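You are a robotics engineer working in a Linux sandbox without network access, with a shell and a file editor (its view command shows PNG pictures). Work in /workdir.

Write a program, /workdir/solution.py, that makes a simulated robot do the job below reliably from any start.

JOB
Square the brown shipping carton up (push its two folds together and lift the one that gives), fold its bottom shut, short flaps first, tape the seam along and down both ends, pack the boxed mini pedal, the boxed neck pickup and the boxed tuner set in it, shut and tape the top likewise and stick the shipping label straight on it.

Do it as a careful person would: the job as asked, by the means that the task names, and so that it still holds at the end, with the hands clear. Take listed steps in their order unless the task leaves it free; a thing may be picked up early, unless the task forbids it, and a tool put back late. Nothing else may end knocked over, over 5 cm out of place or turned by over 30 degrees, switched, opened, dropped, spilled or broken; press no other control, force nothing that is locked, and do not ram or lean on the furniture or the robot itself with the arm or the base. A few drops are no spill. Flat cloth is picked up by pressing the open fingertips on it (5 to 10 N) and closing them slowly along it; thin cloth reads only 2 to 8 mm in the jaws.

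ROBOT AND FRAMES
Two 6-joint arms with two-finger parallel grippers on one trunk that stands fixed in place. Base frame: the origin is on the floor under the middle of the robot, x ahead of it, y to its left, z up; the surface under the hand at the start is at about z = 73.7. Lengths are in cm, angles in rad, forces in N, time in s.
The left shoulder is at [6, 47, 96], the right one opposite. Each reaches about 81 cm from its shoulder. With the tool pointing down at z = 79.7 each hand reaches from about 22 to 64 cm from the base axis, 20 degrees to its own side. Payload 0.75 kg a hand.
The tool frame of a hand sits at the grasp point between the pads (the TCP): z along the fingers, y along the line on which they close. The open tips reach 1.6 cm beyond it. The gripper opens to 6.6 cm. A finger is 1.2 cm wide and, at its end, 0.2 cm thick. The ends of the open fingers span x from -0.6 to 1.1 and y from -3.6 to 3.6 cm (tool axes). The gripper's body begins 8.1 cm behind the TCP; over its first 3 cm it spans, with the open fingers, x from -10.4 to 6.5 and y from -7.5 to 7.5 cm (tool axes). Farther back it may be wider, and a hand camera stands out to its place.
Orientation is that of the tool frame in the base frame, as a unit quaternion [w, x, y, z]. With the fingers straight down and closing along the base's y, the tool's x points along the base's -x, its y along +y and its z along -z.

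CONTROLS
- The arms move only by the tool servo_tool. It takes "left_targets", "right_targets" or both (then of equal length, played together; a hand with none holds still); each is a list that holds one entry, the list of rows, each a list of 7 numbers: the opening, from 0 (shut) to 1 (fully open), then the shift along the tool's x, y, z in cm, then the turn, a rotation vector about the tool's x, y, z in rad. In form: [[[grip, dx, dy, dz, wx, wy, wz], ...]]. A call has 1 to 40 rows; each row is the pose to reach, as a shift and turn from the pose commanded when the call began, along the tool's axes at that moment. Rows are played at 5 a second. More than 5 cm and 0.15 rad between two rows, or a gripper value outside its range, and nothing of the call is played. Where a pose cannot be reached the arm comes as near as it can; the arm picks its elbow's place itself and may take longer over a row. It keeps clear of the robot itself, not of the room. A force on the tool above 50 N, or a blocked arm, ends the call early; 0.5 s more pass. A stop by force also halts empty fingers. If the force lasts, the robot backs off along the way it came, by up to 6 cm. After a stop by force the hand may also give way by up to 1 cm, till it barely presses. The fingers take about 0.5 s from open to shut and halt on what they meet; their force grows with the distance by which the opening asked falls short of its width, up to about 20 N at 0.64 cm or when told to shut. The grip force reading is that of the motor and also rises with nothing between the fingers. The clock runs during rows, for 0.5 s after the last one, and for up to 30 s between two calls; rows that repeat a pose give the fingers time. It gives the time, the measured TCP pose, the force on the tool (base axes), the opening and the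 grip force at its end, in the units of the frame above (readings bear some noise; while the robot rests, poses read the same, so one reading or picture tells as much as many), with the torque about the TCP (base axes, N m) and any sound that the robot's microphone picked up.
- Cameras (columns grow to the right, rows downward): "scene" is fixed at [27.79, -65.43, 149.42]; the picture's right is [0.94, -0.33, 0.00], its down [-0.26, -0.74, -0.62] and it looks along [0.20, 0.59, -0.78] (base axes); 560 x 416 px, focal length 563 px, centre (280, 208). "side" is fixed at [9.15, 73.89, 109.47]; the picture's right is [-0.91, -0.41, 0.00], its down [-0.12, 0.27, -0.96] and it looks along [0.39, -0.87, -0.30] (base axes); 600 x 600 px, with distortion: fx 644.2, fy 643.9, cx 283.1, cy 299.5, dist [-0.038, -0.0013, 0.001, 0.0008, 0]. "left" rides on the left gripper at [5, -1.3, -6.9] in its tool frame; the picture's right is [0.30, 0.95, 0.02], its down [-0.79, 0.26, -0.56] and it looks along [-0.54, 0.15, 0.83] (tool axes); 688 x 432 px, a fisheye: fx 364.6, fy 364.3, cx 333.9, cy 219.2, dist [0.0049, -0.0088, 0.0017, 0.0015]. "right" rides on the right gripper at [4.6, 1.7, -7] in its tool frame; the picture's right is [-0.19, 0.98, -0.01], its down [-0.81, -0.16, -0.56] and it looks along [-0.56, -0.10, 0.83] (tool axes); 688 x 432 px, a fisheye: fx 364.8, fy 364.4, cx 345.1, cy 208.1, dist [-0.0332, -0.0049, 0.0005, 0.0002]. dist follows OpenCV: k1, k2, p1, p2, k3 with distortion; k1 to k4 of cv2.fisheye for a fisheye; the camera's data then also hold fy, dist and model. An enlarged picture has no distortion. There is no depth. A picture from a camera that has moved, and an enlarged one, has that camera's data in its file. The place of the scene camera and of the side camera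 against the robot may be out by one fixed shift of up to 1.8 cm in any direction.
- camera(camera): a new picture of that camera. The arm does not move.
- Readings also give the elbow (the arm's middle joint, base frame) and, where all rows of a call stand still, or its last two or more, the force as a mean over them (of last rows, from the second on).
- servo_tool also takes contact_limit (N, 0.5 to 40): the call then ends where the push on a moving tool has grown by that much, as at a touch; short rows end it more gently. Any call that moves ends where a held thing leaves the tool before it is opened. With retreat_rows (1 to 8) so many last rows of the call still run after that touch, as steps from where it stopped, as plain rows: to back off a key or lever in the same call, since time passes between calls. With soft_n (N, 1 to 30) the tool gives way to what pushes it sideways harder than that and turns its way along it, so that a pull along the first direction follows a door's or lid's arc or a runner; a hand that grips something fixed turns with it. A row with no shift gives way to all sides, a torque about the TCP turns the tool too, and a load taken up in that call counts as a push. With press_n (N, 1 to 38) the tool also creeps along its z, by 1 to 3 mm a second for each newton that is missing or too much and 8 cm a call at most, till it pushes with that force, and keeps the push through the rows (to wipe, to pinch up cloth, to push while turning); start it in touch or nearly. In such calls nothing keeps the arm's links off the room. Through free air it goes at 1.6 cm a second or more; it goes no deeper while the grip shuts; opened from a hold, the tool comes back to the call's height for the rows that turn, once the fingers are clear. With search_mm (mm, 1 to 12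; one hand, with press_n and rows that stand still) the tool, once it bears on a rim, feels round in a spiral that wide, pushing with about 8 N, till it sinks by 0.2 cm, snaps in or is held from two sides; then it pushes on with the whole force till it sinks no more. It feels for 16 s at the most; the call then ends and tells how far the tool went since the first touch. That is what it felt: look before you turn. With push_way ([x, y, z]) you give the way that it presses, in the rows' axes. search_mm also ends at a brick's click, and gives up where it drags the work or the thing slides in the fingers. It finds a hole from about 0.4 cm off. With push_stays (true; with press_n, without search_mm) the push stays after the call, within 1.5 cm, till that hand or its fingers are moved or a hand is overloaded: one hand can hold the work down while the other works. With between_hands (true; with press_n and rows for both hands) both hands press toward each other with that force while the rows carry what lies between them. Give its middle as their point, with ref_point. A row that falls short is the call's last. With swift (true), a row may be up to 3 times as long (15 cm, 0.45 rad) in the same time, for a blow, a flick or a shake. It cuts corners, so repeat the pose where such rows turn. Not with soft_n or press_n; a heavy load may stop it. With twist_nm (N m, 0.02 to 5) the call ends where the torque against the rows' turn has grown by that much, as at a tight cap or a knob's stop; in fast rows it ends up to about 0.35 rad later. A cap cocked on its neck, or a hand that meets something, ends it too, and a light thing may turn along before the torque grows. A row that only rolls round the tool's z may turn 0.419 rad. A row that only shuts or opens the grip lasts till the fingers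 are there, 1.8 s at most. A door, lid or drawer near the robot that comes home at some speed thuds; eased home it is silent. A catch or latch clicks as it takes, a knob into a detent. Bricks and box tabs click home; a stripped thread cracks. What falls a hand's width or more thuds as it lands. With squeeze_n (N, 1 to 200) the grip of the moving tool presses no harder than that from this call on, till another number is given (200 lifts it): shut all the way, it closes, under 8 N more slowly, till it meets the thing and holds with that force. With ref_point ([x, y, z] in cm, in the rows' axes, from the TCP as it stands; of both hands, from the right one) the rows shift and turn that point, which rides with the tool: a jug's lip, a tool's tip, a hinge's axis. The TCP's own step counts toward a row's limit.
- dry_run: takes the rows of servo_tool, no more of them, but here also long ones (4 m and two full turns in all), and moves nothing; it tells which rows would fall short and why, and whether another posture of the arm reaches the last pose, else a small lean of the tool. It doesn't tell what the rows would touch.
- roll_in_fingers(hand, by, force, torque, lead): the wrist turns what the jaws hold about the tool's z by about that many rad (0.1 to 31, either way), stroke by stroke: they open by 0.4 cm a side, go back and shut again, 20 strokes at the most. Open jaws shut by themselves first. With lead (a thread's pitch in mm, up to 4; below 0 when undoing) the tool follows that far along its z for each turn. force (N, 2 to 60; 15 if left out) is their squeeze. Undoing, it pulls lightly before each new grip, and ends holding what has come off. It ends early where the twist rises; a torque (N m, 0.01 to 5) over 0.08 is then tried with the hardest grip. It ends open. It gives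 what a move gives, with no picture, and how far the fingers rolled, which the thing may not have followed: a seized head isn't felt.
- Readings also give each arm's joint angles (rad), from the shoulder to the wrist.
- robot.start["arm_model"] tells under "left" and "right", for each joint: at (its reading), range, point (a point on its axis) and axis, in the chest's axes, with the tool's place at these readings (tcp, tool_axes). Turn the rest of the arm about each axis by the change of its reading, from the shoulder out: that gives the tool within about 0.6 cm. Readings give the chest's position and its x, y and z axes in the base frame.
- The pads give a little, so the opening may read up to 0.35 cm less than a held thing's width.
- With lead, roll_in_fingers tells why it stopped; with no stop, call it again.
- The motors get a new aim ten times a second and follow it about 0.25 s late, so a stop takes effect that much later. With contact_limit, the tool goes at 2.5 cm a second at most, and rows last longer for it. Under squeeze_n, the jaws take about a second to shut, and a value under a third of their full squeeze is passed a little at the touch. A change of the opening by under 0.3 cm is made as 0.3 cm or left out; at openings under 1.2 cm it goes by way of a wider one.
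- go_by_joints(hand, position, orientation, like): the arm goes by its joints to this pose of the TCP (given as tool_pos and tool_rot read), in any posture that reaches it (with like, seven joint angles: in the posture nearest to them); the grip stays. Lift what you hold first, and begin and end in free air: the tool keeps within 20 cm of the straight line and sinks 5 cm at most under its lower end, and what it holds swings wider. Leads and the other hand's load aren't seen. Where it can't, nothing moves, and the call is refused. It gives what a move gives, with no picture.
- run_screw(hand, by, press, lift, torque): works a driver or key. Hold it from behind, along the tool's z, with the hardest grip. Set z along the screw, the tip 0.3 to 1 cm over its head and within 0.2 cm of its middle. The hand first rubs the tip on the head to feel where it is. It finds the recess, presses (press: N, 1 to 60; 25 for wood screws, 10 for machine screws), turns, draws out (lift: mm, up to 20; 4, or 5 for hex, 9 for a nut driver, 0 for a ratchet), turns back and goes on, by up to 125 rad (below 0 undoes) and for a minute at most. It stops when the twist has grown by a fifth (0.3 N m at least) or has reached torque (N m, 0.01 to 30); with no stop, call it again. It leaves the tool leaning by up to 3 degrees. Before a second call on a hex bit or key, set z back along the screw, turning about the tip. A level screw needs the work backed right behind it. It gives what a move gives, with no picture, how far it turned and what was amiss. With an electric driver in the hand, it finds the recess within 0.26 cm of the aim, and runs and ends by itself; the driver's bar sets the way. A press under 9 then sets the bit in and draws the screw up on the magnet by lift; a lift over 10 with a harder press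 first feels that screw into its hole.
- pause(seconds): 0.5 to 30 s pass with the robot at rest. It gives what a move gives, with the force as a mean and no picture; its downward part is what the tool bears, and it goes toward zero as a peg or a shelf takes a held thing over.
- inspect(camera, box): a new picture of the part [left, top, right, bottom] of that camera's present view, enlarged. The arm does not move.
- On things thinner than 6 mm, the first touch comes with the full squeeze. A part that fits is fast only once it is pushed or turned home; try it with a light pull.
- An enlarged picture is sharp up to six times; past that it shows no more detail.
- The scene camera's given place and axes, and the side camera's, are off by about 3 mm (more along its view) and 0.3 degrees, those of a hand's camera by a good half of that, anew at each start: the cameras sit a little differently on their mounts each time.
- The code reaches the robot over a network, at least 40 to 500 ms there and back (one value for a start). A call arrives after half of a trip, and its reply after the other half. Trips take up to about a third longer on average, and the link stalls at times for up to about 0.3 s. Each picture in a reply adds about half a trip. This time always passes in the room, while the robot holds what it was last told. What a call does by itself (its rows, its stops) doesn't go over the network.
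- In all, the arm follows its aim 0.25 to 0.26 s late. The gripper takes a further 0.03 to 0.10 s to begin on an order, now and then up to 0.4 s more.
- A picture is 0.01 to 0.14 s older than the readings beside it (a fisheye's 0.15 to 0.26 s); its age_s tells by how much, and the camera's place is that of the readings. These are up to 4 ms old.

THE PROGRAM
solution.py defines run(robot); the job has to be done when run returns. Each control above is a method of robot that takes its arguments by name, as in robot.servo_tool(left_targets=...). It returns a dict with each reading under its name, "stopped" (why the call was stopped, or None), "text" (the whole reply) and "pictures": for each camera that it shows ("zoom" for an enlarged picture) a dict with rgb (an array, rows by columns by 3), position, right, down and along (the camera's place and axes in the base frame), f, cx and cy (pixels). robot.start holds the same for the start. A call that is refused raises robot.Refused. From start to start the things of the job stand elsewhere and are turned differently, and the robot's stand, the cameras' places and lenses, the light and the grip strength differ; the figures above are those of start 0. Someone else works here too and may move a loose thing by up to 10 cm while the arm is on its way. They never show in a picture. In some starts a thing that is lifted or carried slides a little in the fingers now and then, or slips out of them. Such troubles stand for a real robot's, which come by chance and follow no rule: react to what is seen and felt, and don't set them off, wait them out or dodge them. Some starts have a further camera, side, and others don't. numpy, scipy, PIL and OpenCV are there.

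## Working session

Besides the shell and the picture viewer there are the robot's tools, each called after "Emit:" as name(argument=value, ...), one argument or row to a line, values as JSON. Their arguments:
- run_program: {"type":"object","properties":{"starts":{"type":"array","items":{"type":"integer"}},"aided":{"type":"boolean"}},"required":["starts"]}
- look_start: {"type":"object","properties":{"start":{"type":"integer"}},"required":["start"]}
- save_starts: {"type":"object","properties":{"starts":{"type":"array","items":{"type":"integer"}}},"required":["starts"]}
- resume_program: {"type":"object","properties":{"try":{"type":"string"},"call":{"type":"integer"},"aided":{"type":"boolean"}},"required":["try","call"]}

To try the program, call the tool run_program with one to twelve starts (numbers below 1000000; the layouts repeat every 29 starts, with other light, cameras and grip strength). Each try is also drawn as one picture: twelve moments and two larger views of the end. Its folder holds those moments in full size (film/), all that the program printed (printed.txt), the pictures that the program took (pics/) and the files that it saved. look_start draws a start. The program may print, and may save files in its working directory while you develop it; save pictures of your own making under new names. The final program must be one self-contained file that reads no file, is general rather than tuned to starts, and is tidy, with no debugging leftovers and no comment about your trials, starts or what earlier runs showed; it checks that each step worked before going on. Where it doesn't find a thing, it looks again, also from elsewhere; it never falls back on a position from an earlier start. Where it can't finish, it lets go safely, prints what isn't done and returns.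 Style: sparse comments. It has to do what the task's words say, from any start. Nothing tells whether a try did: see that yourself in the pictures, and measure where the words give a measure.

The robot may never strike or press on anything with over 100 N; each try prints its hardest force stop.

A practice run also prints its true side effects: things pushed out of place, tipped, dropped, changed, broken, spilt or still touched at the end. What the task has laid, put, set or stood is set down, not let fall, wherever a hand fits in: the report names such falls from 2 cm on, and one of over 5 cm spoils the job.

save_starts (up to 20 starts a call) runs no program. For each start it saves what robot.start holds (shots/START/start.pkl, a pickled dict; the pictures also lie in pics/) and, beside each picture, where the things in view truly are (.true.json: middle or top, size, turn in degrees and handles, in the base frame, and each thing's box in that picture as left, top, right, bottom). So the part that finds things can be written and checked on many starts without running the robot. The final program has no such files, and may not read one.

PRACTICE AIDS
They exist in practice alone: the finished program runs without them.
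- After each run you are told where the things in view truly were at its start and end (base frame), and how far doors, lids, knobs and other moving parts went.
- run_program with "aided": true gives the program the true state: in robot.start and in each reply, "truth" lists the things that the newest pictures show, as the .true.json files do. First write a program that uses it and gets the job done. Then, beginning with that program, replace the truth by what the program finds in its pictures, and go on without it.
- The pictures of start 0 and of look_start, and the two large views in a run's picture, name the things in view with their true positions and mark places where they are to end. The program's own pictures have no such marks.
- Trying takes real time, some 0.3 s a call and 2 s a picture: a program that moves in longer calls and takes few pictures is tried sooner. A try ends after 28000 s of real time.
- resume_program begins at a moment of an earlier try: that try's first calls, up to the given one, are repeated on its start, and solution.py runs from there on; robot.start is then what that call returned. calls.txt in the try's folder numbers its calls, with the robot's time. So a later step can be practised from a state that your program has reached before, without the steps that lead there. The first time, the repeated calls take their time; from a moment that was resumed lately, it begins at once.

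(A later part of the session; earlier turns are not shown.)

```bash
cd /workdir && sed -n 1,420p src/f_job.py
```

```text
# ---------------------------------------------------------------- the job

HANGING = Rz(-PI / 2) @ Ry(PI / 2 + 0.17)  # canted, so that a push on the roller keeps the handle against the hand
CARRIED = vec(50, -34, 31, -1.9, PI / 2)
JAWS = 6.6
PACKING_GRASP = (0.43, 0, -0.5)
ANY_GRASP = sorted(product(np.arange(0, 0.71, 0.1), (0, -0.2, 0.2), (-0.5, -2, 1.5, -3.3, 3)),
                   key=lambda grasp: np.abs(grasp) @ (1, 4, 0.25))


def hinged(hinge, degrees, radius, lift):
    """A point over a flap that is folded inward from upright: its distance from the middle, and its height."""
    a = rad(degrees)
    return vec(hinge - radius * np.sin(a) + lift * np.cos(a), radius * np.cos(a) + lift * np.sin(a))


class Job(Bench):
    HOME, PACKING, SHELF, TAPING_YAW = vec(41, -6), vec(38, -3), vec(42, 24), -0.42

    def __init__(self, robot):
        super().__init__(robot)
        self.floor, self.held_gun, self.trim, self.nip_angle = {}, None, np.zeros(3), 0.0

    def steps(self):
        return [("finding the things", self.survey), ("making room", self.clear_bench),
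                ("squaring the carton up", self.square_up), ("folding the bottom shut", self.fold_shut),
                ("taping the bottom", self.seal), ("turning the carton over", self.turn_over),
                ("packing the three boxes", self.pack), ("folding the top shut", self.fold_shut),
                ("taping the top", self.seal), ("sticking the label on", self.stick_label)]

    def achieve(self, action, check=None, tries=3):
        """Repeats an action till it runs through, or, given a check, till that shows it has worked."""
        reason = "it did not come out right"
        for _ in range(tries):
            try:
                action()
                if not check:
                    return
            except Failed as trouble:
                reason = str(trouble)
                print("Setback:", reason)
                self.withdraw()
            if check and check():
                return
        raise Failed(reason)

    def withdraw(self):
        """Backs both hands off the work and puts back what they still hold."""
        for arm in self.arms:
            if arm.gap < 1:
                arm.unload()
        self.move({arm: Goal(arm.aim.p - 3 * arm.aim.R[:, 2] + UP, push=NO_PUSH) for arm in self.arms}, 6.0)
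        if self.left.origin:
            self.set_down(self.left.origin)
        if self.right.origin:
            self.put_gun_back()
        elif self.right.bend < 0:
            self.unflip()

    def let_go(self, arm, rise, grip=1.0):
        arm.unload()
        self.move({arm: Goal(grip=grip, push=NO_PUSH)}, hold=2)
        self.move({arm: Goal(arm.aim.p + rise * UP)}, 10.0)

    def rest(self):
        self.travel(self.both(lambda s: Goal(vec(30, 34 * s, self.table + 32), pointing(-0.5 * s, 0), 1.0)))

    def feel(self, goals, depth=2.0):
        """Lowers the fingertips from their goals till they touch; gives the height that each arm reads there."""
        heights, lags = {}, {arm: [] for arm in goals}
        for step in np.arange(0, depth, 0.2):
            moving = [arm for arm in goals if arm not in heights]
            self.move({arm: goals[arm]._replace(p=goals[arm].p - step * UP) for arm in moving}, 3.0)
            for arm in moving:
                lags[arm].append(arm.lag[2])
                if arm.lag[2] < min(max(lags[arm][-4:]) - 0.3, -0.25):
                    heights[arm] = arm.tip[2]
            if len(heights) == len(goals):
                return {arm: heights[arm] for arm in goals}
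        raise Failed("the fingers felt nothing")

    # ------------------------------------------------------------ the three boxes

    def box_grasp(self, name, packing, frame=None):
        """The first grasp across a box, by tilt, sideways lean and place along it, that the left hand has room for."""
        frame, size = frame or self.boxes[name], self.sizes[name]
        blocks = [(self.spot(self.label.at(3.2, 0, 0), self.label.yaw), FEEDER),
                  (self.spot(self.label.p, self.label.yaw), LABEL + FEEDER * UP)]
        blocks += [(self.spot(box.p, box.yaw), self.sizes[other] - 1.3) for other, box in self.boxes.items() if other != name]
        if self.posture:
            blocks.append((self.carton, vec(2 * END, 2 * SIDE, WALL + FLAP)))
        elif packing:
            blocks.append((self.spot(self.PACKING), vec(2 * SIDE, 2 * END, WALL + FLAP) + 2))

        def ease(goal):
            return min(self.left.ease(goal, 9), 0.1 * hand_room(goal, blocks) - 0.03)

        for tilt, sideways, along in [PACKING_GRASP] if packing else ANY_GRASP:
            goal = max((tip_at(frame.p + R @ vec(along, 0, size[2] / 2 - 2.4), R @ Rx(sideways) @ pointing(0, tilt), 1.0)
                        for R in (frame.R, frame.R @ Rz(PI))), key=ease)
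            if ease(goal) > (0.06 if packing and not self.posture else 0.02):
                return goal

    def take_box(self, name, packing):
        """Lifts a box; gives its frame in the tool's axes."""
        arm, size = self.left, self.sizes[name]
        shape, goal = box_shape(size), self.box_grasp(name, packing)
        if not goal:
            raise Failed(f"the {name} is out of reach")
        frame = self.confirm(name, arm, goal.shifted(5 * UP), shape, self.boxes[name])
        frame, trim = self.spot(frame.p, frame.yaw, size[2] / 2), arm.lag
        goal = Goal(*frame.then(self.boxes[name].relative(goal.frame))).shifted(trim)
        self.move({arm: goal.shifted(1.4 * UP)}, 6.0)
        if arm.lag[2] < trim[2] - 0.5 or not self.move({arm: goal}, 6.0):
            raise Failed(f"a finger landed on the {name}")
        self.move({arm: Goal(grip=0.0)}, hold=4, squeeze_n=14)
        if abs(arm.gap - size[1]) > 0.7:
            self.let_go(arm, 5)
            raise Failed(f"the fingers missed the {name}")
        up = unit(UP @ arm.now.R * (1, 0, 1))
        held = Frame(arm.now.frame.local(frame.p) * (1, 0, 1), np.c_[np.cross(Y, up), Y, up])
        arm.weight, arm.load, arm.origin = 1.5, held.world(shape.lines[:, 0]), goal
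        self.move({arm: goal.shifted(7 * UP)}, 8.0, hold=2)
        return self.see_held(name, arm, [self.look(arm)], shape, held, 0.02)

    @staticmethod
    def holding(frame, held, push=NO_PUSH):
        """The goal that brings a held thing to a frame."""
        R = frame.R @ held.R.T
        return Goal(frame.p - R @ held.p, R, None, push)

    def set_down(self, goal):
        self.travel({self.left: goal.shifted(2.5 * UP)})
        self.move({self.left: goal}, 4.0)
        self.let_go(self.left, 6)

    def needed_room(self):
        """Points of the bench that the carton and the hands are going to pass over."""
        turning = [self.spot(self.HOME, a).at(r, 0, 0) for a in np.arange(0, 2 * PI, 0.1) for r in (5, 10, 14, 17.5)]
        room = [turning, self.spot(self.PACKING).world(outline(-SIDE - 1, SIDE + 1, -END, END + 1))]
        if not self.posture:
            board = level_grid(np.linspace(-14, 14, 15), np.linspace(-29, 12, 15), 0.0).reshape(-1, 3)
            room += [self.between(self.carton, self.opening_place(), u).world(np.r_[board, outline(-2.5, 2.5, 12, 16.5)])
                     for u in (0.5, 0.75, 1)]
        return np.concatenate(room)

    def in_the_way(self, name):
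        room = gaps_to(self.boxes[name], self.sizes[name], self.needed_room()).min()
        return room < 0.7 or (not self.box_grasp(name, True) and self.box_grasp(name, False))

    def clear_bench(self):
        for name in sorted(BOXES, key=lambda name: -self.boxes[name].p[0]):
            if self.in_the_way(name):
                self.achieve(lambda: self.park(name), tries=4)

    def neighbours(self, name):
        """Points of the things that a box must not be set on or pushed against."""
        points = [box_shape(self.sizes[other]).placed(box).points() for other, box in self.boxes.items() if other != name]
        carton = outline(-END, END, -SIDE, SIDE) if self.posture else outline(-12, 12, -28, 11)
        return np.concatenate([self.label.world(FEEDER_OUTLINE), self.carton.world(carton), *points])

    def rake(self, name):
        """Presses the fingertips on a box that cannot be grasped, and slides it to where it can."""
        def press(frame, z, force):
            return tip_at(self.spot(frame.p, 0, size[2] + z).p, arm.upright(start.p), 0.0, -force * UP)

        def cost(path):
            pushed = sum((gaps_to(frame, size, others) < 0.3).sum() for frame in path)
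            return len(path) + pushed + 0.1 * norm(path[-1].p[:2] - self.SHELF)

        arm, start, size = self.left, self.boxes[name], self.sizes[name]
        others = np.concatenate([self.neighbours(name)] + 20 * [self.label.world(FEEDER_OUTLINE)])
        paths = [[Frame(start.p + d * Rz(heading) @ X, start.R) for d in range(2, reach, 2)]
                 for reach, heading in product((7, 11, 15, 19), np.arange(0, 2 * PI, 0.3))]
        for *_, before, end in sorted(paths, key=cost):
            if self.edge.local(end.p)[0] > 3 and self.box_grasp(name, False, before) and self.box_grasp(name, False, end):
                self.travel({arm: press(start, 2, 0)})
                self.move({arm: [press(start, 0.4, 0), press(start, 0.1, 5), press(end, 0.1, 5), press(end, 4, 0)]}, 4.0)
                self.boxes[name] = end
                return

    def park(self, name):
        """Moves a box to a bare part of the bench from where it is easy to pack."""
        self.see_box(name)
        if not self.box_grasp(name, False):
            self.rake(name)
            self.see_box(name)
        size, taken = self.sizes[name], np.r_[self.needed_room(), self.neighbours(name)]

        def cost(place):
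            overhang = 1 - self.edge.local(place.world(rectangle(-0.5, 0.5, -0.5, 0.5) * size))[:, 0].min()
            crowding = 2.5 - gaps_to(place, size, taken).min(), 0.8 - gaps_to(place, size, self.clutter).min(), overhang
            return np.clip(crowding, 0, 9) @ (10, 40, 10) + 0.05 * norm(place.p[:2] - self.SHELF)

        places = sorted((self.spot((x, y), yaw, size[2] / 2) for x in range(24, 64) for y in range(16, 50, 2)
                         for yaw in np.arange(-2.0, 1.2, 0.22)), key=cost)
        held = self.take_box(name, False)
        for place in places[:600]:
            goal = self.holding(place, held)
            if self.left.ease(goal, 6) > 0.03 and self.box_grasp(name, True, place):
                self.set_down(goal)
                self.boxes[name] = place
                return
        raise Failed(f"there is no room for the {name}")

    def stow(self, name, turn, route):
        """Takes a box into the carton; the route gives its middle's distance across the carton, and its height."""
        def at(y, z):
            return self.holding(Frame(self.carton.at(0, y, z), self.carton.R @ turn), held)

        arm = self.left
        if name == "mini pedal":
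            self.shove()
        if not self.box_grasp(name, True):
            self.park(name)
            self.see_box(name)
        held, shape = self.take_box(name, True), box_shape(self.sizes[name])
        if not self.carton_unmoved(self.right):
            raise Failed("the carton has moved")
        held = self.see_held(name, arm, self.glance({arm: at(*route[0])}), shape, held, 0.02)
        self.move({arm: [at(*step) for step in route[:3]]}, 8.0)
        self.move({arm: [at(*step).shifted(arm.lag) for step in route[3:]]}, 4.0)
        seated = arm.now.frame.then(self.see_held(name, arm, [self.look(arm)], shape, held, 0.02))
        if self.carton.local(seated.p)[2] > route[-1][1] + 1:
            self.move({arm: [at(*step) for step in route[2::-1]]}, 8.0)
            raise Failed(f"the {name} did not go all the way in")
        arm.unload()
        room_to_settle = 1.3 * turn[2, 1] * self.carton.R @ turn @ Y
        self.move({arm: [Goal(grip=min(1.0, (self.sizes[name][1] + 1.4) / JAWS)), Goal(arm.aim.p + room_to_settle)]}, 3.0, hold=3)
        self.move({arm: [Goal(arm.aim.p + 3 * self.carton.R @ turn @ UP), at(route[2][0], 23)]}, 8.0)

    def see_packed(self, name, place):
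        near, shape = self.carton.then(place), box_shape(self.sizes[name])
        for turn, tilt in ((0, 0.45), (0.5, 0.4), (-0.3, 0.5)):
            views = self.glance({self.left: gaze(near.p, self.carton.yaw + turn, tilt, 34)})
            sighting = best(track(views, shape, Frame(near.p + x * self.carton.R[:, 0], near.R)) for x in range(-4, 5))
            if sighting.support > 0.2:
                self.boxes[name] = sighting.frame
                return

    def ready_to_pack(self):
        self.see_carton((UPRIGHT, OPEN, self.carton.yaw))
        self.position(self.PACKING, -PI / 2, 2)

    def shove(self):
        """Pushes the first box up against the near wall, which the right hand backs from outside."""
        def inside(y, z, force=0.0):
            R = self.carton.R @ Rx(0.08 * y) @ pointing(0, 0.3)
            return tip_at(self.carton.at(0, y, z), R, 0.0, -force * self.carton.R[:, 1], PAD)

        def outside(x, gap, force=0.0):
            R = self.carton.R @ pointing(PI / 2, 0.72)
            return tip_at(self.carton.at(x, -SIDE - gap, 9.3), R, 1.0, force * self.carton.R[:, 1])

        left, right = self.arms
        pushing = ((-0.2, 2.8), (-1.0, 2.8), (-1.2, 2.8), (-3.7, 2.8, 2.5), (-2.4, 3.5))
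        backing = ((16, 2), (2, 2), (2, 0.5), (2, 0.3, 2.5), (2, 2), (16, 2))
        self.travel({left: inside(-0.2, 8), right: outside(16, 2)})
        self.move({left: [inside(*step) for step in pushing], right: [outside(*step) for step in backing]}, 6.0)
        self.move({left: inside(-2.4, 22)}, 10.0)
        self.ready_to_pack()

    def put_in(self, name, turn, *route):
        def packed():
            return gaps_to(self.carton, vec(LONG, SHORT), self.boxes[name].p) == 0

        def put():
            self.ready_to_pack()
            self.see_box(name)
            if not packed():
                self.stow(name, turn, route)
            self.see_packed(name, Frame(vec(0, *route[-1]), turn))

        self.achieve(put, packed, tries=5)

    def pack(self):
        """The boxes go in the middle, where they leave room to bend the short flaps down."""
        self.put_in("neck pickup", Rx(-0.4), (-4, 24), (-4, 15), (-4, 9), (-4.2, 6), (-4.2, 3.4))
        self.put_in("mini pedal", Rz(PI / 2), (1.5, 23), (1.5, 19), (2.7, 15), (2.7, 8), (3.7, 7.5), (3.2, 7.5), (3.2, 2.4))
        self.put_in("tuner set", Rz(PI / 2), (1.5, 23), (1.5, 19), (2.3, 15), (2.3, 6.4))
        self.see_carton((UPRIGHT, OPEN, -PI / 2))

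    # ------------------------------------------------------------ squaring up

    def opening_place(self):
        """A place for the flat carton that is near the robot, where the arms push hardest."""
        others = np.concatenate([self.gun.world(GUN_OUTLINE), self.label.world(FEEDER_OUTLINE)])

        def cost(place):
            x, y = np.concatenate([self.between(self.carton, place, u).local(others) for u in (0.33, 0.66, 1)]).T[:2]
            fingers = np.minimum(4 - np.abs(x), 27 - np.abs(y + 8.5))
            board = np.minimum(15 - np.abs(x), 22 - np.abs(y + 8.5))
            return place.p[0] + 0.3 * place.p[1] + 15 * abs(place.yaw) + np.maximum(fingers, board).clip(0).sum()

        return min((self.spot((x, y), yaw) for x in range(36, 44, 2) for y in range(-12, 4)
                    for yaw in (-0.15, 0, 0.15)), key=cost)

    def drag(self, flat, target):
        """Presses both hands on the flat carton and slides it."""
        def press(u, z, force):
            places = self.both(lambda s: self.between(flat, target, u).at(0, 9 * s, z - 0.2 * s))
            return {arm: tip_at(p, arm.upright(p), 0.0, -force * UP) for arm, p in places.items()}

        self.travel(press(0, 3, 0))
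        self.follow([press(0, 1.2, 0)] + [press(u, 1.1, 3) for u in np.linspace(0, 1, 5)] + [press(1, 4, 0)], 6.0)
        self.carton = target

    def poke(self, arm, frame, y, z, force=(0, 0), tilt=0.3):
        """The goal for the edge of the shut fingertips, used like a chisel on a fold."""
        p, R = frame.at(0, y, z + self.floor[arm]), frame.R @ Rx(-arm.side * tilt)
        forward = np.clip((norm(p + 21.6 * R[:, 2] - arm.shoulder) - 56.5) / 13, 0, 0.4)
        return tip_at(p, R @ pointing(0, forward), 0.0, frame.R @ vec(0, *force), vec(0, -0.2 * arm.side, 1.6))

    def folds(self, frame, angle, force=0.0, slack=0.0):
        """Goals for both hands on the two folds of the carton when it has opened by an angle."""
        lean = np.interp(angle, [55, 93], [0.3, 0.76])
        y, z = -LONG / 2 - SHORT * np.cos(rad(angle)), BOARD + SHORT * np.sin(rad(angle))
        push = force * unit(vec(LONG / 2 - y, -z))
        return {self.left: self.poke(self.left, frame, LONG / 2 + slack, 0.3, (-push[0], 0), lean),
                self.right: self.poke(self.right, frame, y - slack, z, push, min(lean, 0.55))}

    def seat_on_folds(self, flat, nudge):
        """Sets the fingertips level with the two creases; a little higher or lower, the carton stays flat."""
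        def beside(z):
            return {self.left: self.poke(self.left, flat, 13.3, z), self.right: self.poke(self.right, flat, -30.3, z)}

        self.floor = dict.fromkeys(self.arms, 0.0)
        self.travel(beside(2))
        felt = self.feel(beside(0.7))
        if max(abs(z - self.table) for z in felt.values()) > 0.65:
            return False
        for (arm, z), extra in zip(felt.items(), nudge):
            self.floor[arm] = z - self.table - 0.06 - 0.6 * abs(arm.aim.R[2, 0]) + extra
        wanted = self.folds(flat, 2)
        for _ in range(4):
            self.follow([self.folds(flat, 2, slack=1.2), self.folds(flat, 2, slack=0.3), self.folds(flat, 2, 3)], 2.5)
            errors = {arm: wanted[arm].p[2] - arm.now.p[2] for arm in self.arms}
            if max(map(abs, errors.values())) < 0.08:
                break
            self.move(self.folds(flat, 2, slack=1.0), 2.5)
            self.floor = {arm: self.floor[arm] + np.clip(errors[arm], -0.3, 0.3) for arm in self.arms}
        return abs(self.span() - 41.35) < 0.7

    def span(self):
        return norm(self.left.tip - self.right.tip)

    def open_tube(self):
        """Pushes the two folds together and lifts the right one; gives the carton's frame."""
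        for nudge in ((0, 0), (-0.08, 0.08), (0.06, 0.1), (0, -0.1), (-0.1, 0), (0.1, 0), (0, 0.18), (0, 0)):
            flat, place = self.see_flat(), self.opening_place()
            if norm(flat.p - place.p) + 15 * abs(flat.yaw - place.yaw) > 3:
                self.drag(flat, place)
                flat = self.see_flat()
            if self.seat_on_folds(flat, nudge):
                self.follow([self.folds(self.between(flat, place, u), 2, 5) for u in np.linspace(0, 1, 4)], 6.0)
                self.carton, flat, most = place, place, 640 / (place.p[0] - 6 + 29 * abs(place.yaw))
                steps = ((9, 7), (9, 13), (11, most), (20, 9), (35, 6))
                if (all(self.move(self.folds(flat, *step), 3.5) and self.span() > 38.6 for step in steps)
                        and self.span() < 40.2):
                    return flat
                self.follow([self.folds(flat, 6, 4), self.folds(flat, 2, 3)], 5.0)
            self.move(self.folds(flat, 2, slack=1.5), 4.0)
        raise Failed("the carton would not open")

    def erect(self):
        """Opens the carton and bends the tube past square, so that it stays when it springs back."""
        flat = self.open_tube()
        home = self.spot((36, max(self.gun.world(GUN_OUTLINE)[:, 1].max() + 17, -17)))
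        self.follow([self.folds(flat, angle, 6) for angle in (45, 55)]
                    + [self.folds(home, angle, 6) for angle in (55, 68, 80, 93)], 6.0)

        def corner(angle, force):
            return self.poke(self.right, home, -LONG / 2 - SHORT * np.cos(rad(angle)),
                             BOARD + SHORT * np.sin(rad(angle)), (0, -force), 0.45)

        self.move({self.right: corner(96, 15)}, 4.0)
        self.move({self.left: [self.poke(self.left, home, y, z, tilt=0.76)
                               for y, z in ((12.7, 0.6), (15, 8), (28, 16))]}, 10.0)
        self.move({self.right: [corner(*step) for step in ((103, 14), (111, 12), (120, 10), (128, 9), (135, 9))]},
                  6.0, hold=25)
        self.move({self.right: [corner(angle, 5) for angle in (130, 118, 106, 95, 87)]}, 6.0)
        self.move({self.right: [self.poke(self.right, home, y, z, tilt=0.55) for y, z in ((-13.5, 19.5), (-20, 24))]}, 8.0)
        self.carton, self.posture = home, LYING

    def square_up(self):
        def stands():
            self.see_carton((LYING, OPEN, 0), (INVERTED, OPEN, -PI / 2))
            return self.posture == INVERTED

        self.achieve(self.erect)
        self.see_carton((LYING, OPEN, 0))
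        self.achieve(self.stand_up, stands)

    # ------------------------------------------------------------ turning the carton

    def clasp(self, frame, roll, half, force=0.0):
        """Goals for two open hands that hold the carton between their fingertips, which grip only if set square."""
        tilt = PI / 2 - 0.12 * np.cos(roll)
        return self.both(lambda s: tip_at(frame.at(0, s * half, 0), frame.R @ Ry(roll) @ pointing(-s * PI / 2, tilt),
                                          0.7, -s * force * frame.R[:, 1]))

    def carry_carton(self, route, half):
        """Clasps the carton and takes it along a route of frames, midway between the hands, and rolls."""
        self.travel(self.clasp(*route[0], half + 3))
        self.follow([self.clasp(*route[0], half + gap, force) for gap, force in ((0.3, 0), (0, 7))], 6.0)
        for part, speed in ((route[1:-1], 8.0), (route[-1:], 4.0)):
            if abs(self.span() - 2 * half) > 1.2 or not self.follow([self.clasp(*step, half, 7) for step in part], speed):
                raise Failed("the hands did not hold the carton")
        self.move({arm: [Goal(push=NO_PUSH), Goal(arm.aim.p - 3 * arm.aim.R[:, 2])] for arm in self.arms}, 6.0)

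    def tumble(self, start, end, half, rolls):
        """Gives the carton a quarter turn just above the bench."""
        route = []
        for u in np.linspace(0, 1, 7):
            height = (vec(start.p[2], end.p[2]) - self.table) @ vec(np.cos(u * PI / 2), np.sin(u * PI / 2))
            frame = self.between(start, end, u)
            route.append((self.spot(frame.p, frame.yaw, height + 1.8), np.interp(u, [0, 1], rolls)))
        self.carry_carton([(start, rolls[0]), *route, (end, rolls[1])], half)

    def stand_up(self):
```

```bash
cd /workdir && sed -n 420,864p src/f_job.py
```

```text
    def stand_up(self):
        """Stands the lying tube on its top flaps."""
        self.tumble(self.spot(self.carton.p, self.carton.yaw, SIDE + 2),
                    self.spot(self.HOME + (2, 0), 0, FLAP + WALL / 2), END, (0, PI / 2))
        self.carton, self.posture, self.flaps = self.spot(self.HOME, -PI / 2), INVERTED, OPEN

    def quarter_turn(self):
        """Turns the carton from its top flaps onto an end, or from there onto its taped bottom."""
        if self.posture == INVERTED:
            self.tumble(self.spot(self.carton.p, self.carton.yaw, 14.5), self.spot(self.HOME - (3, 0), 0, END),
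                        SIDE, (PI / 2, 0))
            self.carton, self.posture, self.flaps = self.spot(self.HOME - (7.5, 0)), ON_END, OPEN
        else:
            self.tumble(self.spot(self.carton.at(9.45, 0, 0), self.carton.yaw, 14), self.spot(self.HOME - (3, 0), 0, 9.45),
                        SIDE, (PI / 2, 0))
            self.carton, self.posture = self.spot(self.HOME), UPRIGHT

    def turn_over(self):
        def upright():
            self.see_carton((INVERTED, SHUT, 0), (ON_END, OPEN, 0), (UPRIGHT, OPEN, 0))
            return self.posture == UPRIGHT

        self.achieve(self.quarter_turn, upright, tries=5)

    def swivel(self, target):
        """Pinches the upright long flap on the right and slides the carton to the target."""
        def pinch(u, rise, grip):
            frame = self.between(start, target, u)
            return Goal(frame.at(0, y, self.rim + rise), frame.R @ DOWN, grip, NO_PUSH)

        start, y = self.carton, -hinged(SIDE - BOARD / 2, np.clip(self.flaps[3], -20, 20), 6, 0)[0]
        self.travel({self.right: pinch(0, 12.5, 0.8)})
        self.move({self.right: pinch(0, 5.5, 0.8)}, 8.0)
        self.move({self.right: Goal(grip=0.0)}, hold=3, squeeze_n=200)
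        self.move({self.right: [pinch(u, 5.7, 0.0) for u in np.linspace(0, 1, 13)]}, 8.0)
        self.let_go(self.right, 7.5, 0.6)
        self.carton = target

    def slide(self, target):
        """Sets the open hands round two opposite corners of the carton and slides it to the target."""
        def fork(u, gap):
            frame = self.between(start, target, u)
            return self.both(lambda s: tip_at(frame.world(s * corner * vec(END + gap, SIDE + gap, 0) + height * UP),
                                              frame.R @ pointing(np.arctan2(*-s * corner[1::-1]), 1.0), 0.7))

        start, height = self.carton, min(self.rim - 2, FLAP + 1.7)
        corner = max((vec(x, y, 0) for x, y in product((-1, 1), repeat=2)),
                     key=lambda corner: self.between(start, target, 0.5).R @ corner @ (-1, 2, 0))
        self.travel(fork(0, 1.5))
        self.follow([fork(0, -1), *(fork(u, -1.6) for u in np.linspace(0, 1, 6)), fork(1, 1.5)], 6.0)
        self.carton = target

    def position(self, xy, yaw, tolerance=1.5):
        """Brings the standing carton to a place, unless it is near enough."""
        def near():
            return norm(self.carton.p - target.p) < tolerance and abs(wrap(self.carton.yaw - yaw)) < tolerance / 14

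        def shift():
            corners_in_reach = max(abs(wrap(vec(yaw, self.carton.yaw) - self.TAPING_YAW))) < 0.6
            (self.slide if corners_in_reach or self.flaps[3] > 20 else self.swivel)(target)

        target = self.spot(xy, yaw)
        if not near():
            self.achieve(shift, lambda: self.see_carton((self.posture, self.flaps, yaw)) and near(), tries=4)

    # ------------------------------------------------------------ flaps

    def crease(self, bend, angles, last):
        """Leads the hands through the angles, each pushing as hard as its flap needs; gives those that got through."""
        forces = dict.fromkeys(bend(0), 3.5)
        self.travel(bend(0, off=4))
        self.follow([bend(0), bend(2, 2)], 6.0)
        for goals in (bend(angle, 1.0) for angle in angles):
            for _ in range(4):
                self.move({arm: goals[arm]._replace(push=force * goals[arm].push) for arm, force in forces.items()}, 6.0)
                behind = {arm: arm.lag @ goals[arm].push for arm in forces}
                forces = {arm: np.clip(force + 1.3 * behind[arm], 1.5, 9) for arm, force in forces.items()}
                if max(behind.values()) < 0.6:
                    break
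            forces = {arm: force for arm, force in forces.items() if behind[arm] < 0.6}
            if not forces:
                return []
        self.move({arm: bend(*last)[arm] for arm in forces}, 6.0, hold=25)
        return list(forces)

    def fold_short_flaps(self):
        """Bends the short flaps far past level, since they spring back; square fingertips keep the carton square."""
        top = self.spot(self.carton.p, self.carton.yaw + PI / 2, self.rim - BOARD)

        def bend(angle, force=0.0, off=0.0):
            y, z = hinged(END - BOARD / 2 + off, angle, 6.3, np.interp(angle, [60, 90], [0.2, 0.5]))
            tilt = np.interp(angle, [0, 60, 125, 160], [PI / 2, 0.52, 0.5, 0.25])
            return self.both(lambda s: tip_at(top.at(0, s * y, z), top.R @ pointing(-s * PI / 2, tilt), 0.9,
                                              -force * top.R @ vec(0, s * np.cos(rad(angle)), np.sin(rad(angle)))))

        through = self.crease(bend, (15, 30, 45, 60, 78, 95, 110, 125, 140), (155, 4))
        if through:
            self.move({arm: [bend(angle)[arm] for angle in (140, 125, 105, 85)] for arm in through}, 10.0)
        self.follow([bend(60), bend(30, off=2)], 10.0)

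    def bend_long_flaps(self, folding, backing=()):
        """Some hands fold the long flaps on their sides, while others back the wall, so that the carton does not slide."""
        def touch(side, angle, radius, force, off):
            y, z = hinged(SIDE - BOARD / 2 + off, angle, radius, np.interp(angle, [0, 90], [0.5, 0.9]))
            return tip_at(self.top.at(0, side * y, z - BOARD), self.top.R @ pointing(-side * PI / 2, 1.1), 0.5,
                          -force * self.top.R @ vec(0, side * np.cos(rad(angle)), np.sin(rad(angle))))

        def bend(angle, force=0.0, off=0.0):
            return {**{arm: touch(arm.side, angle, 6, force, off) for arm in folding},
                    **{arm: touch(arm.side, 0, -1.5, force, off) for arm in backing}}

        self.crease(bend, (15, 30, 45, 60, 75), (88, 4.5))
        self.move({arm: arm.now.above(self.top.p[2] + FLAP + 2) for arm in bend(0)}, 10.0)

    def tuck(self):
        """Folds the left flap while the right hand, astride its own, backs the wall and holds a high short flap down."""
        def astride(y, z):
            x = np.copysign(6.5, self.flaps[2] - self.flaps[0])
            return tip_at(self.top.at(x, y - SIDE, z), self.top.R @ DOWN, 0.55)

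        self.travel({self.right: astride(0.7, FLAP + 2)})
        self.move({self.right: [astride(0.7, 3), astride(1.3, 2), astride(1.3, -1.1)]}, 6.0)
        self.bend_long_flaps([self.left])
        self.move({self.right: [astride(0.3, 1.5), astride(0.3, FLAP + 2)]}, 8.0)
        self.see_carton((self.posture, FOLDED, self.carton.yaw))

    def fold_long_flaps(self):
        if self.posture == UPRIGHT and min(self.flaps[::2]) < 84.5 and max(self.flaps[1::2]) < 20:
            self.tuck()
        self.bend_long_flaps(self.arms, [arm for arm in self.arms if arm.side * (self.flaps[1] - self.flaps[3]) > 20])

    def fold_shut(self):
        def short_flaps_down():
            self.see_carton((self.posture, HALF_SHUT, -PI / 2))
            less, more = sorted(self.flaps[::2])
            return less > 80 or (self.posture == UPRIGHT and less > 55 and more > 84)

        def long_flaps_down():
            self.see_carton((self.posture, FOLDED, self.carton.yaw))
            return min(self.flaps[1::2]) > enough.pop()

        def fold():
            if max(self.flaps[1::2]) < 20:
                self.position(self.HOME, -PI / 2, 6)
                self.achieve(self.fold_short_flaps, short_flaps_down)
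            self.position(self.HOME, self.TAPING_YAW)
            self.fold_long_flaps()

        enough = [33, 39, 42]
        self.achieve(fold, long_flaps_down, len(enough))

    # ------------------------------------------------------------ tape

    def gun_goal(self, attitude):
        """The goal for an attitude of the gun: its handle's place, its heading and its dip."""
        x, y, z, heading, dip = attitude
        R = Rz(heading) @ Ry(dip)
        return self.holding(Frame(vec(x, y, self.table + z) - R @ HANDLE, R), self.held_gun)

    def gun_route(self):
        """From where the gun lies to where it hangs; it is nose-heavy, so its nose stays low till it is steep."""
        def eased(attitude):
            goals = [self.gun_goal(attitude - vec(0, 0, 0, 0, less)) for less in np.arange(0, 0.8, 0.05)]
            return max(goals, key=lambda goal: min(0.15, self.right.ease(goal, 3)))

        x, y, _ = self.gun.world(HANDLE)
        rising = [(x, y, z, self.gun.yaw, dip) for z, dip in ((7, 0.33), (11, 0.55), (14.6, 0.8), (17.2, 1.05))]
        swinging = np.linspace((x, y, 23, self.gun.yaw, 1.05), CARRIED, 7)
        return [eased(attitude) for attitude in (*rising, *swinging)]

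    def take_gun(self):
        """Lifts the gun by its handle, about which it may swing down a little."""
        def grasp():
            return tip_at(self.gun.world(HANDLE + (0.2, 0, -1.7)), self.gun.R @ pointing(0, 0.22), 0.7, tip=PAD)

        arm, self.trim = self.right, np.zeros(3)
        self.see_gun()
        gun = self.confirm("tape gun", arm, grasp().shifted(7 * UP), GUN_SHAPE, self.gun)
        self.gun = self.spot(gun.p, gun.yaw, 3.05)
        self.move({arm: grasp().shifted(arm.lag * (1, 1, 0))}, 6.0)
        self.move({arm: Goal(grip=0.0)}, hold=4, squeeze_n=200)
        if abs(arm.gap - 1.8) > 0.7:
            self.let_go(arm, 8)
            raise Failed("the fingers missed the tape gun's handle")
        self.held_gun = Frame(np.zeros(3), Ry(0.33)).then(arm.now.frame.relative(self.gun))
        arm.weight, arm.balance, arm.origin = 4.0, vec(-8, 0, 1), grasp()
        arm.load = self.held_gun.world(GUN_SHAPE.lines[:, 0])
        self.move({arm: self.gun_route()}, 10.0)
        if arm.gap < 1:
            raise Failed("the tape gun slipped out of the fingers")
        self.travel({arm: self.rolling(6, 9, 0)})
        self.see_held_gun(self.gun_views())
        if self.held_gun.local(PAD)[2] > -1.3 or arm.ease(self.rolling(END + 2, 1.5, 0)) < -0.1:
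            raise Failed("the tape gun has slid in the fingers")

    def unflip(self):
        """Takes the right hand up and to its own side, with the wrist bent the usual way."""
        arm = self.right
        self.move({arm: arm.aim.above(self.safe_height(arm, arm.aim.frame))})
        self.body.sweep(arm, arm.solve(*self.gun_goal(CARRIED + (0, 0, self.rim - 7, 0, 0)).frame))

    def put_gun_back(self):
        arm = self.right
        self.unflip()
        self.move({arm: [goal.shifted(2.7 * UP) for goal in self.gun_route()[::-1]]}, 10.0)
        self.move({arm: Goal(*arm.origin.frame)}, 6.0)
        self.let_go(arm, 10, 0.8)

    def gun_views(self):
        target = self.right.now.frame.then(self.held_gun).at(9, -3, 0)
        return [self.glance({self.left: gaze(target, self.left.bearing(target) + turn, tilt, 33)})[0]
                for turn, tilt in ((-0.65, 1.2), (0.1, 0.9))]

    def see_held_gun(self, views):
        arm = self.right
        self.held_gun = self.see_held("tape gun", arm, views, GUN_SHAPE, self.held_gun, 0.08)
        arm.contact, arm.balance = self.held_gun.world(ROLLER), self.held_gun.at(2, 0, 0)

    @property
    def top(self):
        return self.spot(self.carton.p, self.carton.yaw, self.rim + BOARD)

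    def rolling(self, x, z, lean, force=(0, 0), sway=0.0):
        """The goal that has the gun's roller at x and z in the plane of the seam."""
        top = self.top
        R = top.R @ Rx(-sway) @ Ry(-lean) @ HANGING
        return self.holding(Frame(top.world(self.trim + (x, 0, z)) - R @ ROLLER, R), self.held_gun,
                            top.R @ vec(force[0], 0, force[1]))

    def roll(self, *steps, speed=4.0):
        """Leads the roller through the steps and trims away what the arm gives; tells where the roller seems to be."""
        arm, (x, z, *_), self.body.heard = self.right, steps[-1], ""
        if not self.move({arm: [self.rolling(*step) for step in steps]}, speed):
            raise Failed("the tape gun was held up")
        place = self.top.local(arm.now.frame.world(arm.contact))
        self.trim = np.clip(self.trim + 0.6 * ((x, 0, z) - place), -1.5, 1.5) * (0, 1, z < 0)
        return place

    def land(self, x, z, lean, force):
        self.trim = np.zeros(3)
        return self.roll((x, z, lean), (x, z, lean, force))

    def hold_carton(self, x, y, azimuth, tilt, grip):
        R = self.top.R @ pointing(azimuth, tilt)
        self.travel({self.left: tip_at(self.top.at(x, y, 7), R, grip)})
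        self.move({self.left: [tip_at(self.top.at(x, y, z), R, grip, -force * UP)
                               for z, force in ((1.0, 4), (0.8 * np.sin(tilt), 12))]}, 5.0)

    def release_carton(self):
        self.move({self.left: [Goal(self.left.aim.p + self.top.R @ way, push=NO_PUSH) for way in ((0, 0, 3), (0, 8, 7))]}, 10.0)

    def take_bearings(self):
        """The gun has play between the fingers; the left hand looks where it now is, and takes hold again."""
        self.release_carton()
        views = self.gun_views()
        self.see_held_gun(views)
        self.track_shut_carton(views)
        self.hold_carton(2, 4.5, -1.0, 0.55, 0.6)

    def flip_wrist(self, x):
        """Leans the gun on through the pose in which the wrist is straight, with the roller just above the seam."""
        def crook(angles):
            q = arm.solve(*self.rolling(x, z, angles[0], sway=angles[1]).frame)
            return q[4] * vec(np.cos(q[3]), np.sin(q[3]))

        arm, z = self.right, ROLLER_RADIUS + 0.7
        lean, sway = least_squares(crook, [0.25, 0.0]).x
        self.roll((x, z, lean - 0.3), (x, z, lean - 0.25, (0, 0), sway), (x, z, lean - 0.15, (0, 0), sway))
        self.body.sweep(arm, arm.solve(*self.rolling(x, z, lean + 0.15, sway=sway).frame, bend=-1))
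        self.roll((x, z, lean + 0.25, (0, 0), sway), (x, z, 0.6))

    def tape_far_end(self):
        """Presses the roller low on the far wall till tape is heard to leave the roll, and takes it up to the edge."""
        wall = END + ROLLER_RADIUS
        self.hold_carton(-3, 0, -0.3, 0.6, 1.0)
        self.track_shut_carton([self.look(self.left)])
        self.roll((END, 3.5, 0), (wall + 1.5, 1.5, 0), (wall + 1, -5.2, -0.1), speed=8.0)
        self.roll((wall - 0.3, -5.2, -0.1))
        for force in (4.5, 6, 7.5):
            self.roll((wall - 2.4, -3.7, -0.1, (-force, 0)))
            if "rip" in self.body.heard:
                break
        for z in (-2.5, -0.8):
            self.roll((wall - 2.4, z, -0.1, (-force - 0.7, 1)))
        self.roll((wall - 0.5, -0.8, -0.1))

    def mount_top(self):
        """Draws the strip over the far edge; if the gun has twisted, its roller sinks past the edge or catches on it."""
        r = ROLLER_RADIUS
        for x in END - vec(2.8, 4.2):
            self.roll((END + 0.8, r + 1.3, -0.1), (x, r + 1.3, -0.1))
            if self.land(x, r, -0.1, (0, -8))[2] > r - 0.8 and self.roll((x - 2.5, r, 0, (-1, -8)))[0] < x - 1:
                return
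            self.roll((x + 2, r + 0.7, -0.1))
        raise Failed("the tape gun's roller did not get onto the top")

    def tape_seam(self):
        """Rolls along the seam; where no tape is heard to leave the roll, the gun has swung aside."""
        r = ROLLER_RADIUS
        self.roll((3.2, r, 0, (-1, -8)))
        self.hold_carton(6, 5, -1.3, 1.1, 0.4)
        for x in (-1, -7):
            self.roll((x, r, 0, (-1, -8)))
        self.flip_wrist(-7)
        for force in (6, 5, 8):
            self.take_bearings()
            self.roll((-6, r + 0.7, 0.6))
            self.land(-6, r, 0.6, (0, -force))
            self.roll((0.9 - END, r, 0.6, (-0.5, -force)))
            if "rip" in self.body.heard:
                return
            self.roll((0.9 - END, r + 1.5, 0.6), (-7, r + 1, 0.6))

    def tape_near_end(self):
        """Takes the strip over the edge and down the near wall; a first touch takes up the gun's play."""
        r, wall = ROLLER_RADIUS, END + ROLLER_RADIUS
        self.roll((0.9 - END, r + 1, 0.6), (-END, r + 1, 1.1), (-wall - 0.7, r, 1.1), (-wall - 0.7, -0.6, 1.1))
        self.roll((1.5 - wall, -0.6, 1.1, (3.5, 0)))
        for force in (4.5, 5.5, 6.5):
            self.roll((0.5 - wall, -0.6, 1.1))
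            self.take_bearings()
            self.roll((-wall - 0.5, -0.5, 1.1))
            self.land(1 - wall, -0.5, 1.1, (force, 0))
            for z in (-2.2, -4.3):
                self.roll((1 - wall, z, 1.1, (force, -1)))
            if "rip" in self.body.heard:
                return

    def cut_tape(self):
        """Tilts the gun till its blade snaps the strip."""
        wall = END + ROLLER_RADIUS
        for lean in (0.9, 0.8, 0.7, 0.6):
            self.roll((0.5 - wall, -4.2, lean, (6, 0)))
            if "snap" in self.body.heard and "rip" not in self.body.heard:
                break
        self.roll((-wall - 1, -3.5, 0.8), (-wall - 2, 4, 0.8))
        self.release_carton()
        self.move({self.left: Goal(self.left.aim.p + vec(0, 10, 4)), self.right: self.rolling(-12, 8, 0.7)})

    def taped(self):
        """Whether tape runs along the seam and down both ends."""
        views = self.see_carton((self.posture, SHUT, self.TAPING_YAW))
        self.flaps = FOLDED
        if find(views, TAPE_SHAPE, self.top, 1.6, 0.1).support < 0.15:
            return False
        far, near = (Frame(self.carton.at(x, 0, self.rim), self.carton.R) for x in (END, -END))
        legs = np.zeros(2)
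        for turn, tilt in ((-0.1, 0), (0.05, -0.15), (0, 0.2)):
            if legs.min() < 3.3:
                views = self.glance({self.right: gaze(far.p - 4 * UP, 1.95 + turn, 0.9 + tilt, 26),
                                     self.left: gaze(near.p - 4 * UP, -0.9 - turn, 0.6 + tilt, 26)})
                legs = np.maximum(legs, [*map(tape_leg, views, (far, near))])
        return legs.min() >= 3.3

    def seal(self):
        def run_strip():
            self.position(self.HOME, self.TAPING_YAW)
            self.achieve(self.take_gun, tries=4)
            if not self.carton_unmoved(self.left):
                raise Failed("the carton has moved")
            self.tape_far_end()
            self.mount_top()
            self.tape_seam()
            self.tape_near_end()
            self.cut_tape()
            self.put_gun_back()

        self.achieve(run_strip, self.taped)

    # ------------------------------------------------------------ label

    def nip(self, label, x, z, grip=0.0, pitch=0.3):
        """The goal for the left fingertips, one above the other, on the label's near end and aimed at its middle."""
        R, y = label.R @ pointing(self.nip_angle, PI / 2 - pitch, -PI / 2), min(-4.2 * np.tan(self.nip_angle), 2)
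        return tip_at(label.at(-4.2, y, z) + x * unit(R[:, 2] * (1, 1, 0)), R, grip, tip=PAD)

    def take_label(self):
        """Draws the label off the feeder by the end that stands out."""
        def comfort(angle):
            self.nip_angle = angle
            goals = self.nip(self.label, 0, 0), self.nip(self.label, -4, 1)
            room = min(hand_room(goal, [(self.carton, vec(2 * END, 2 * SIDE, WALL + 1))]) for goal in goals)
            return min(0.15, 0.05 * room, *(arm.ease(goal, 8) for goal in goals)) - 0.05 * abs(angle)

        arm = self.left
        self.see_label()
        self.nip_angle = max(np.arange(-0.8, 0.3, 0.1), key=comfort)
        self.confirm("label", arm, self.nip(self.label, -4, 4, 0.5), FEEDER_SHAPE, self.label)
        self.move({arm: [self.nip(self.label, x, z, 0.5) for x, z in ((-4, 1), (0, -0.2))]}, 5.0)
        self.move({arm: Goal(grip=0.0)}, hold=4, squeeze_n=200)
        self.move({arm: [self.nip(self.label, x, z) for x, z in ((-0.5, 2), (-1.8, 5), (-6, 13))]}, 6.0)

    def label_place(self):
        return self.spot(self.carton.at(0, 4.1, 0), self.carton.yaw, self.rim + BOARD / 2)

    def aim_label(self):
        """Holds the label over the carton; gives its place, corrected for any slip between the fingers."""
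        if not self.carton_unmoved(self.right):
            self.see_carton((UPRIGHT, SHUT, self.TAPING_YAW), arms=[self.right])
        self.travel({self.left: self.nip(self.label_place(), 1.2, 9)})
        views = [self.glance({self.right: gaze(self.label_place().at(0, 0, 4), azimuth, 0.8, 36)})[0] for azimuth in (1.6, 1.0)]
        held = self.nip(level(np.zeros(4)), 0, 0, pitch=0).frame.relative(level(np.zeros(4)))
        slip = self.see_held("label", self.left, views, drooping_label(), held, 0.05).relative(held)
        return self.label_place().then(level(vec(*slip.p[:2], 0, slip.yaw)))

    def lay_label(self):
        """The left hand lays the label along the left top flap, and the right hand presses it on."""
        def dab(x):
            R = place.R @ pointing(PI / 2, 0.45)
            return [tip_at(place.at(x, 0, z), R, 0.55, -force * UP) for z, force in ((2.5, 0), (0.5, 0), (0.4, 6), (2.5, 0))]

        left, right = self.arms
        self.take_label()
        aim, place = self.aim_label(), self.label_place()
        self.move({left: [self.nip(aim, x, z, 0.0, pitch)
                          for x, z, pitch in ((1.2, 9, 0.3), (1.2, 4.5, 0.3), (0.5, 3, 0.35), (0.1, 1.2, 0.45))]}, 4.0)
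        self.travel({right: dab(2.5)[0]})
        self.move({right: dab(2.5)[:3]}, 4.0)
        self.move({left: self.nip(aim, 0.1, 1.8, 0.2, 0.45)}, 4.0, hold=2)
        self.move({left: [self.nip(aim, x, z, 0.2, 0.45) for x, z in ((-4, 2), (-10, 8))]}, 5.0)
        self.move({right: dab(2.5)[3:] + [goal for x in (-3.8, 0, 4.2) for goal in dab(x)]}, 6.0)
        self.let_go(right, 8)

    def stick_label(self):
        def labelled():
            views = self.see_carton((UPRIGHT, SHUT, self.TAPING_YAW))
            return find(views, LABEL_SHAPE, self.label_place(), 6, 0.1).support > 0.25

        self.achieve(self.lay_label, labelled)


def run(robot):
    job = Job(robot)
    steps = job.steps()
    try:
        while steps:
            steps[0][1]()
            steps.pop(0)
    except (Failed, robot.Refused) as trouble:
        print(f"Gave up, because {trouble}. Not done:", ", ".join(name for name, _ in steps))
    for wind_up in [job.withdraw] * bool(steps) + [job.rest]:
        try:
            wind_up()
        except (Failed, robot.Refused) as trouble:
            print("The hands may not be clear:", trouble)
```

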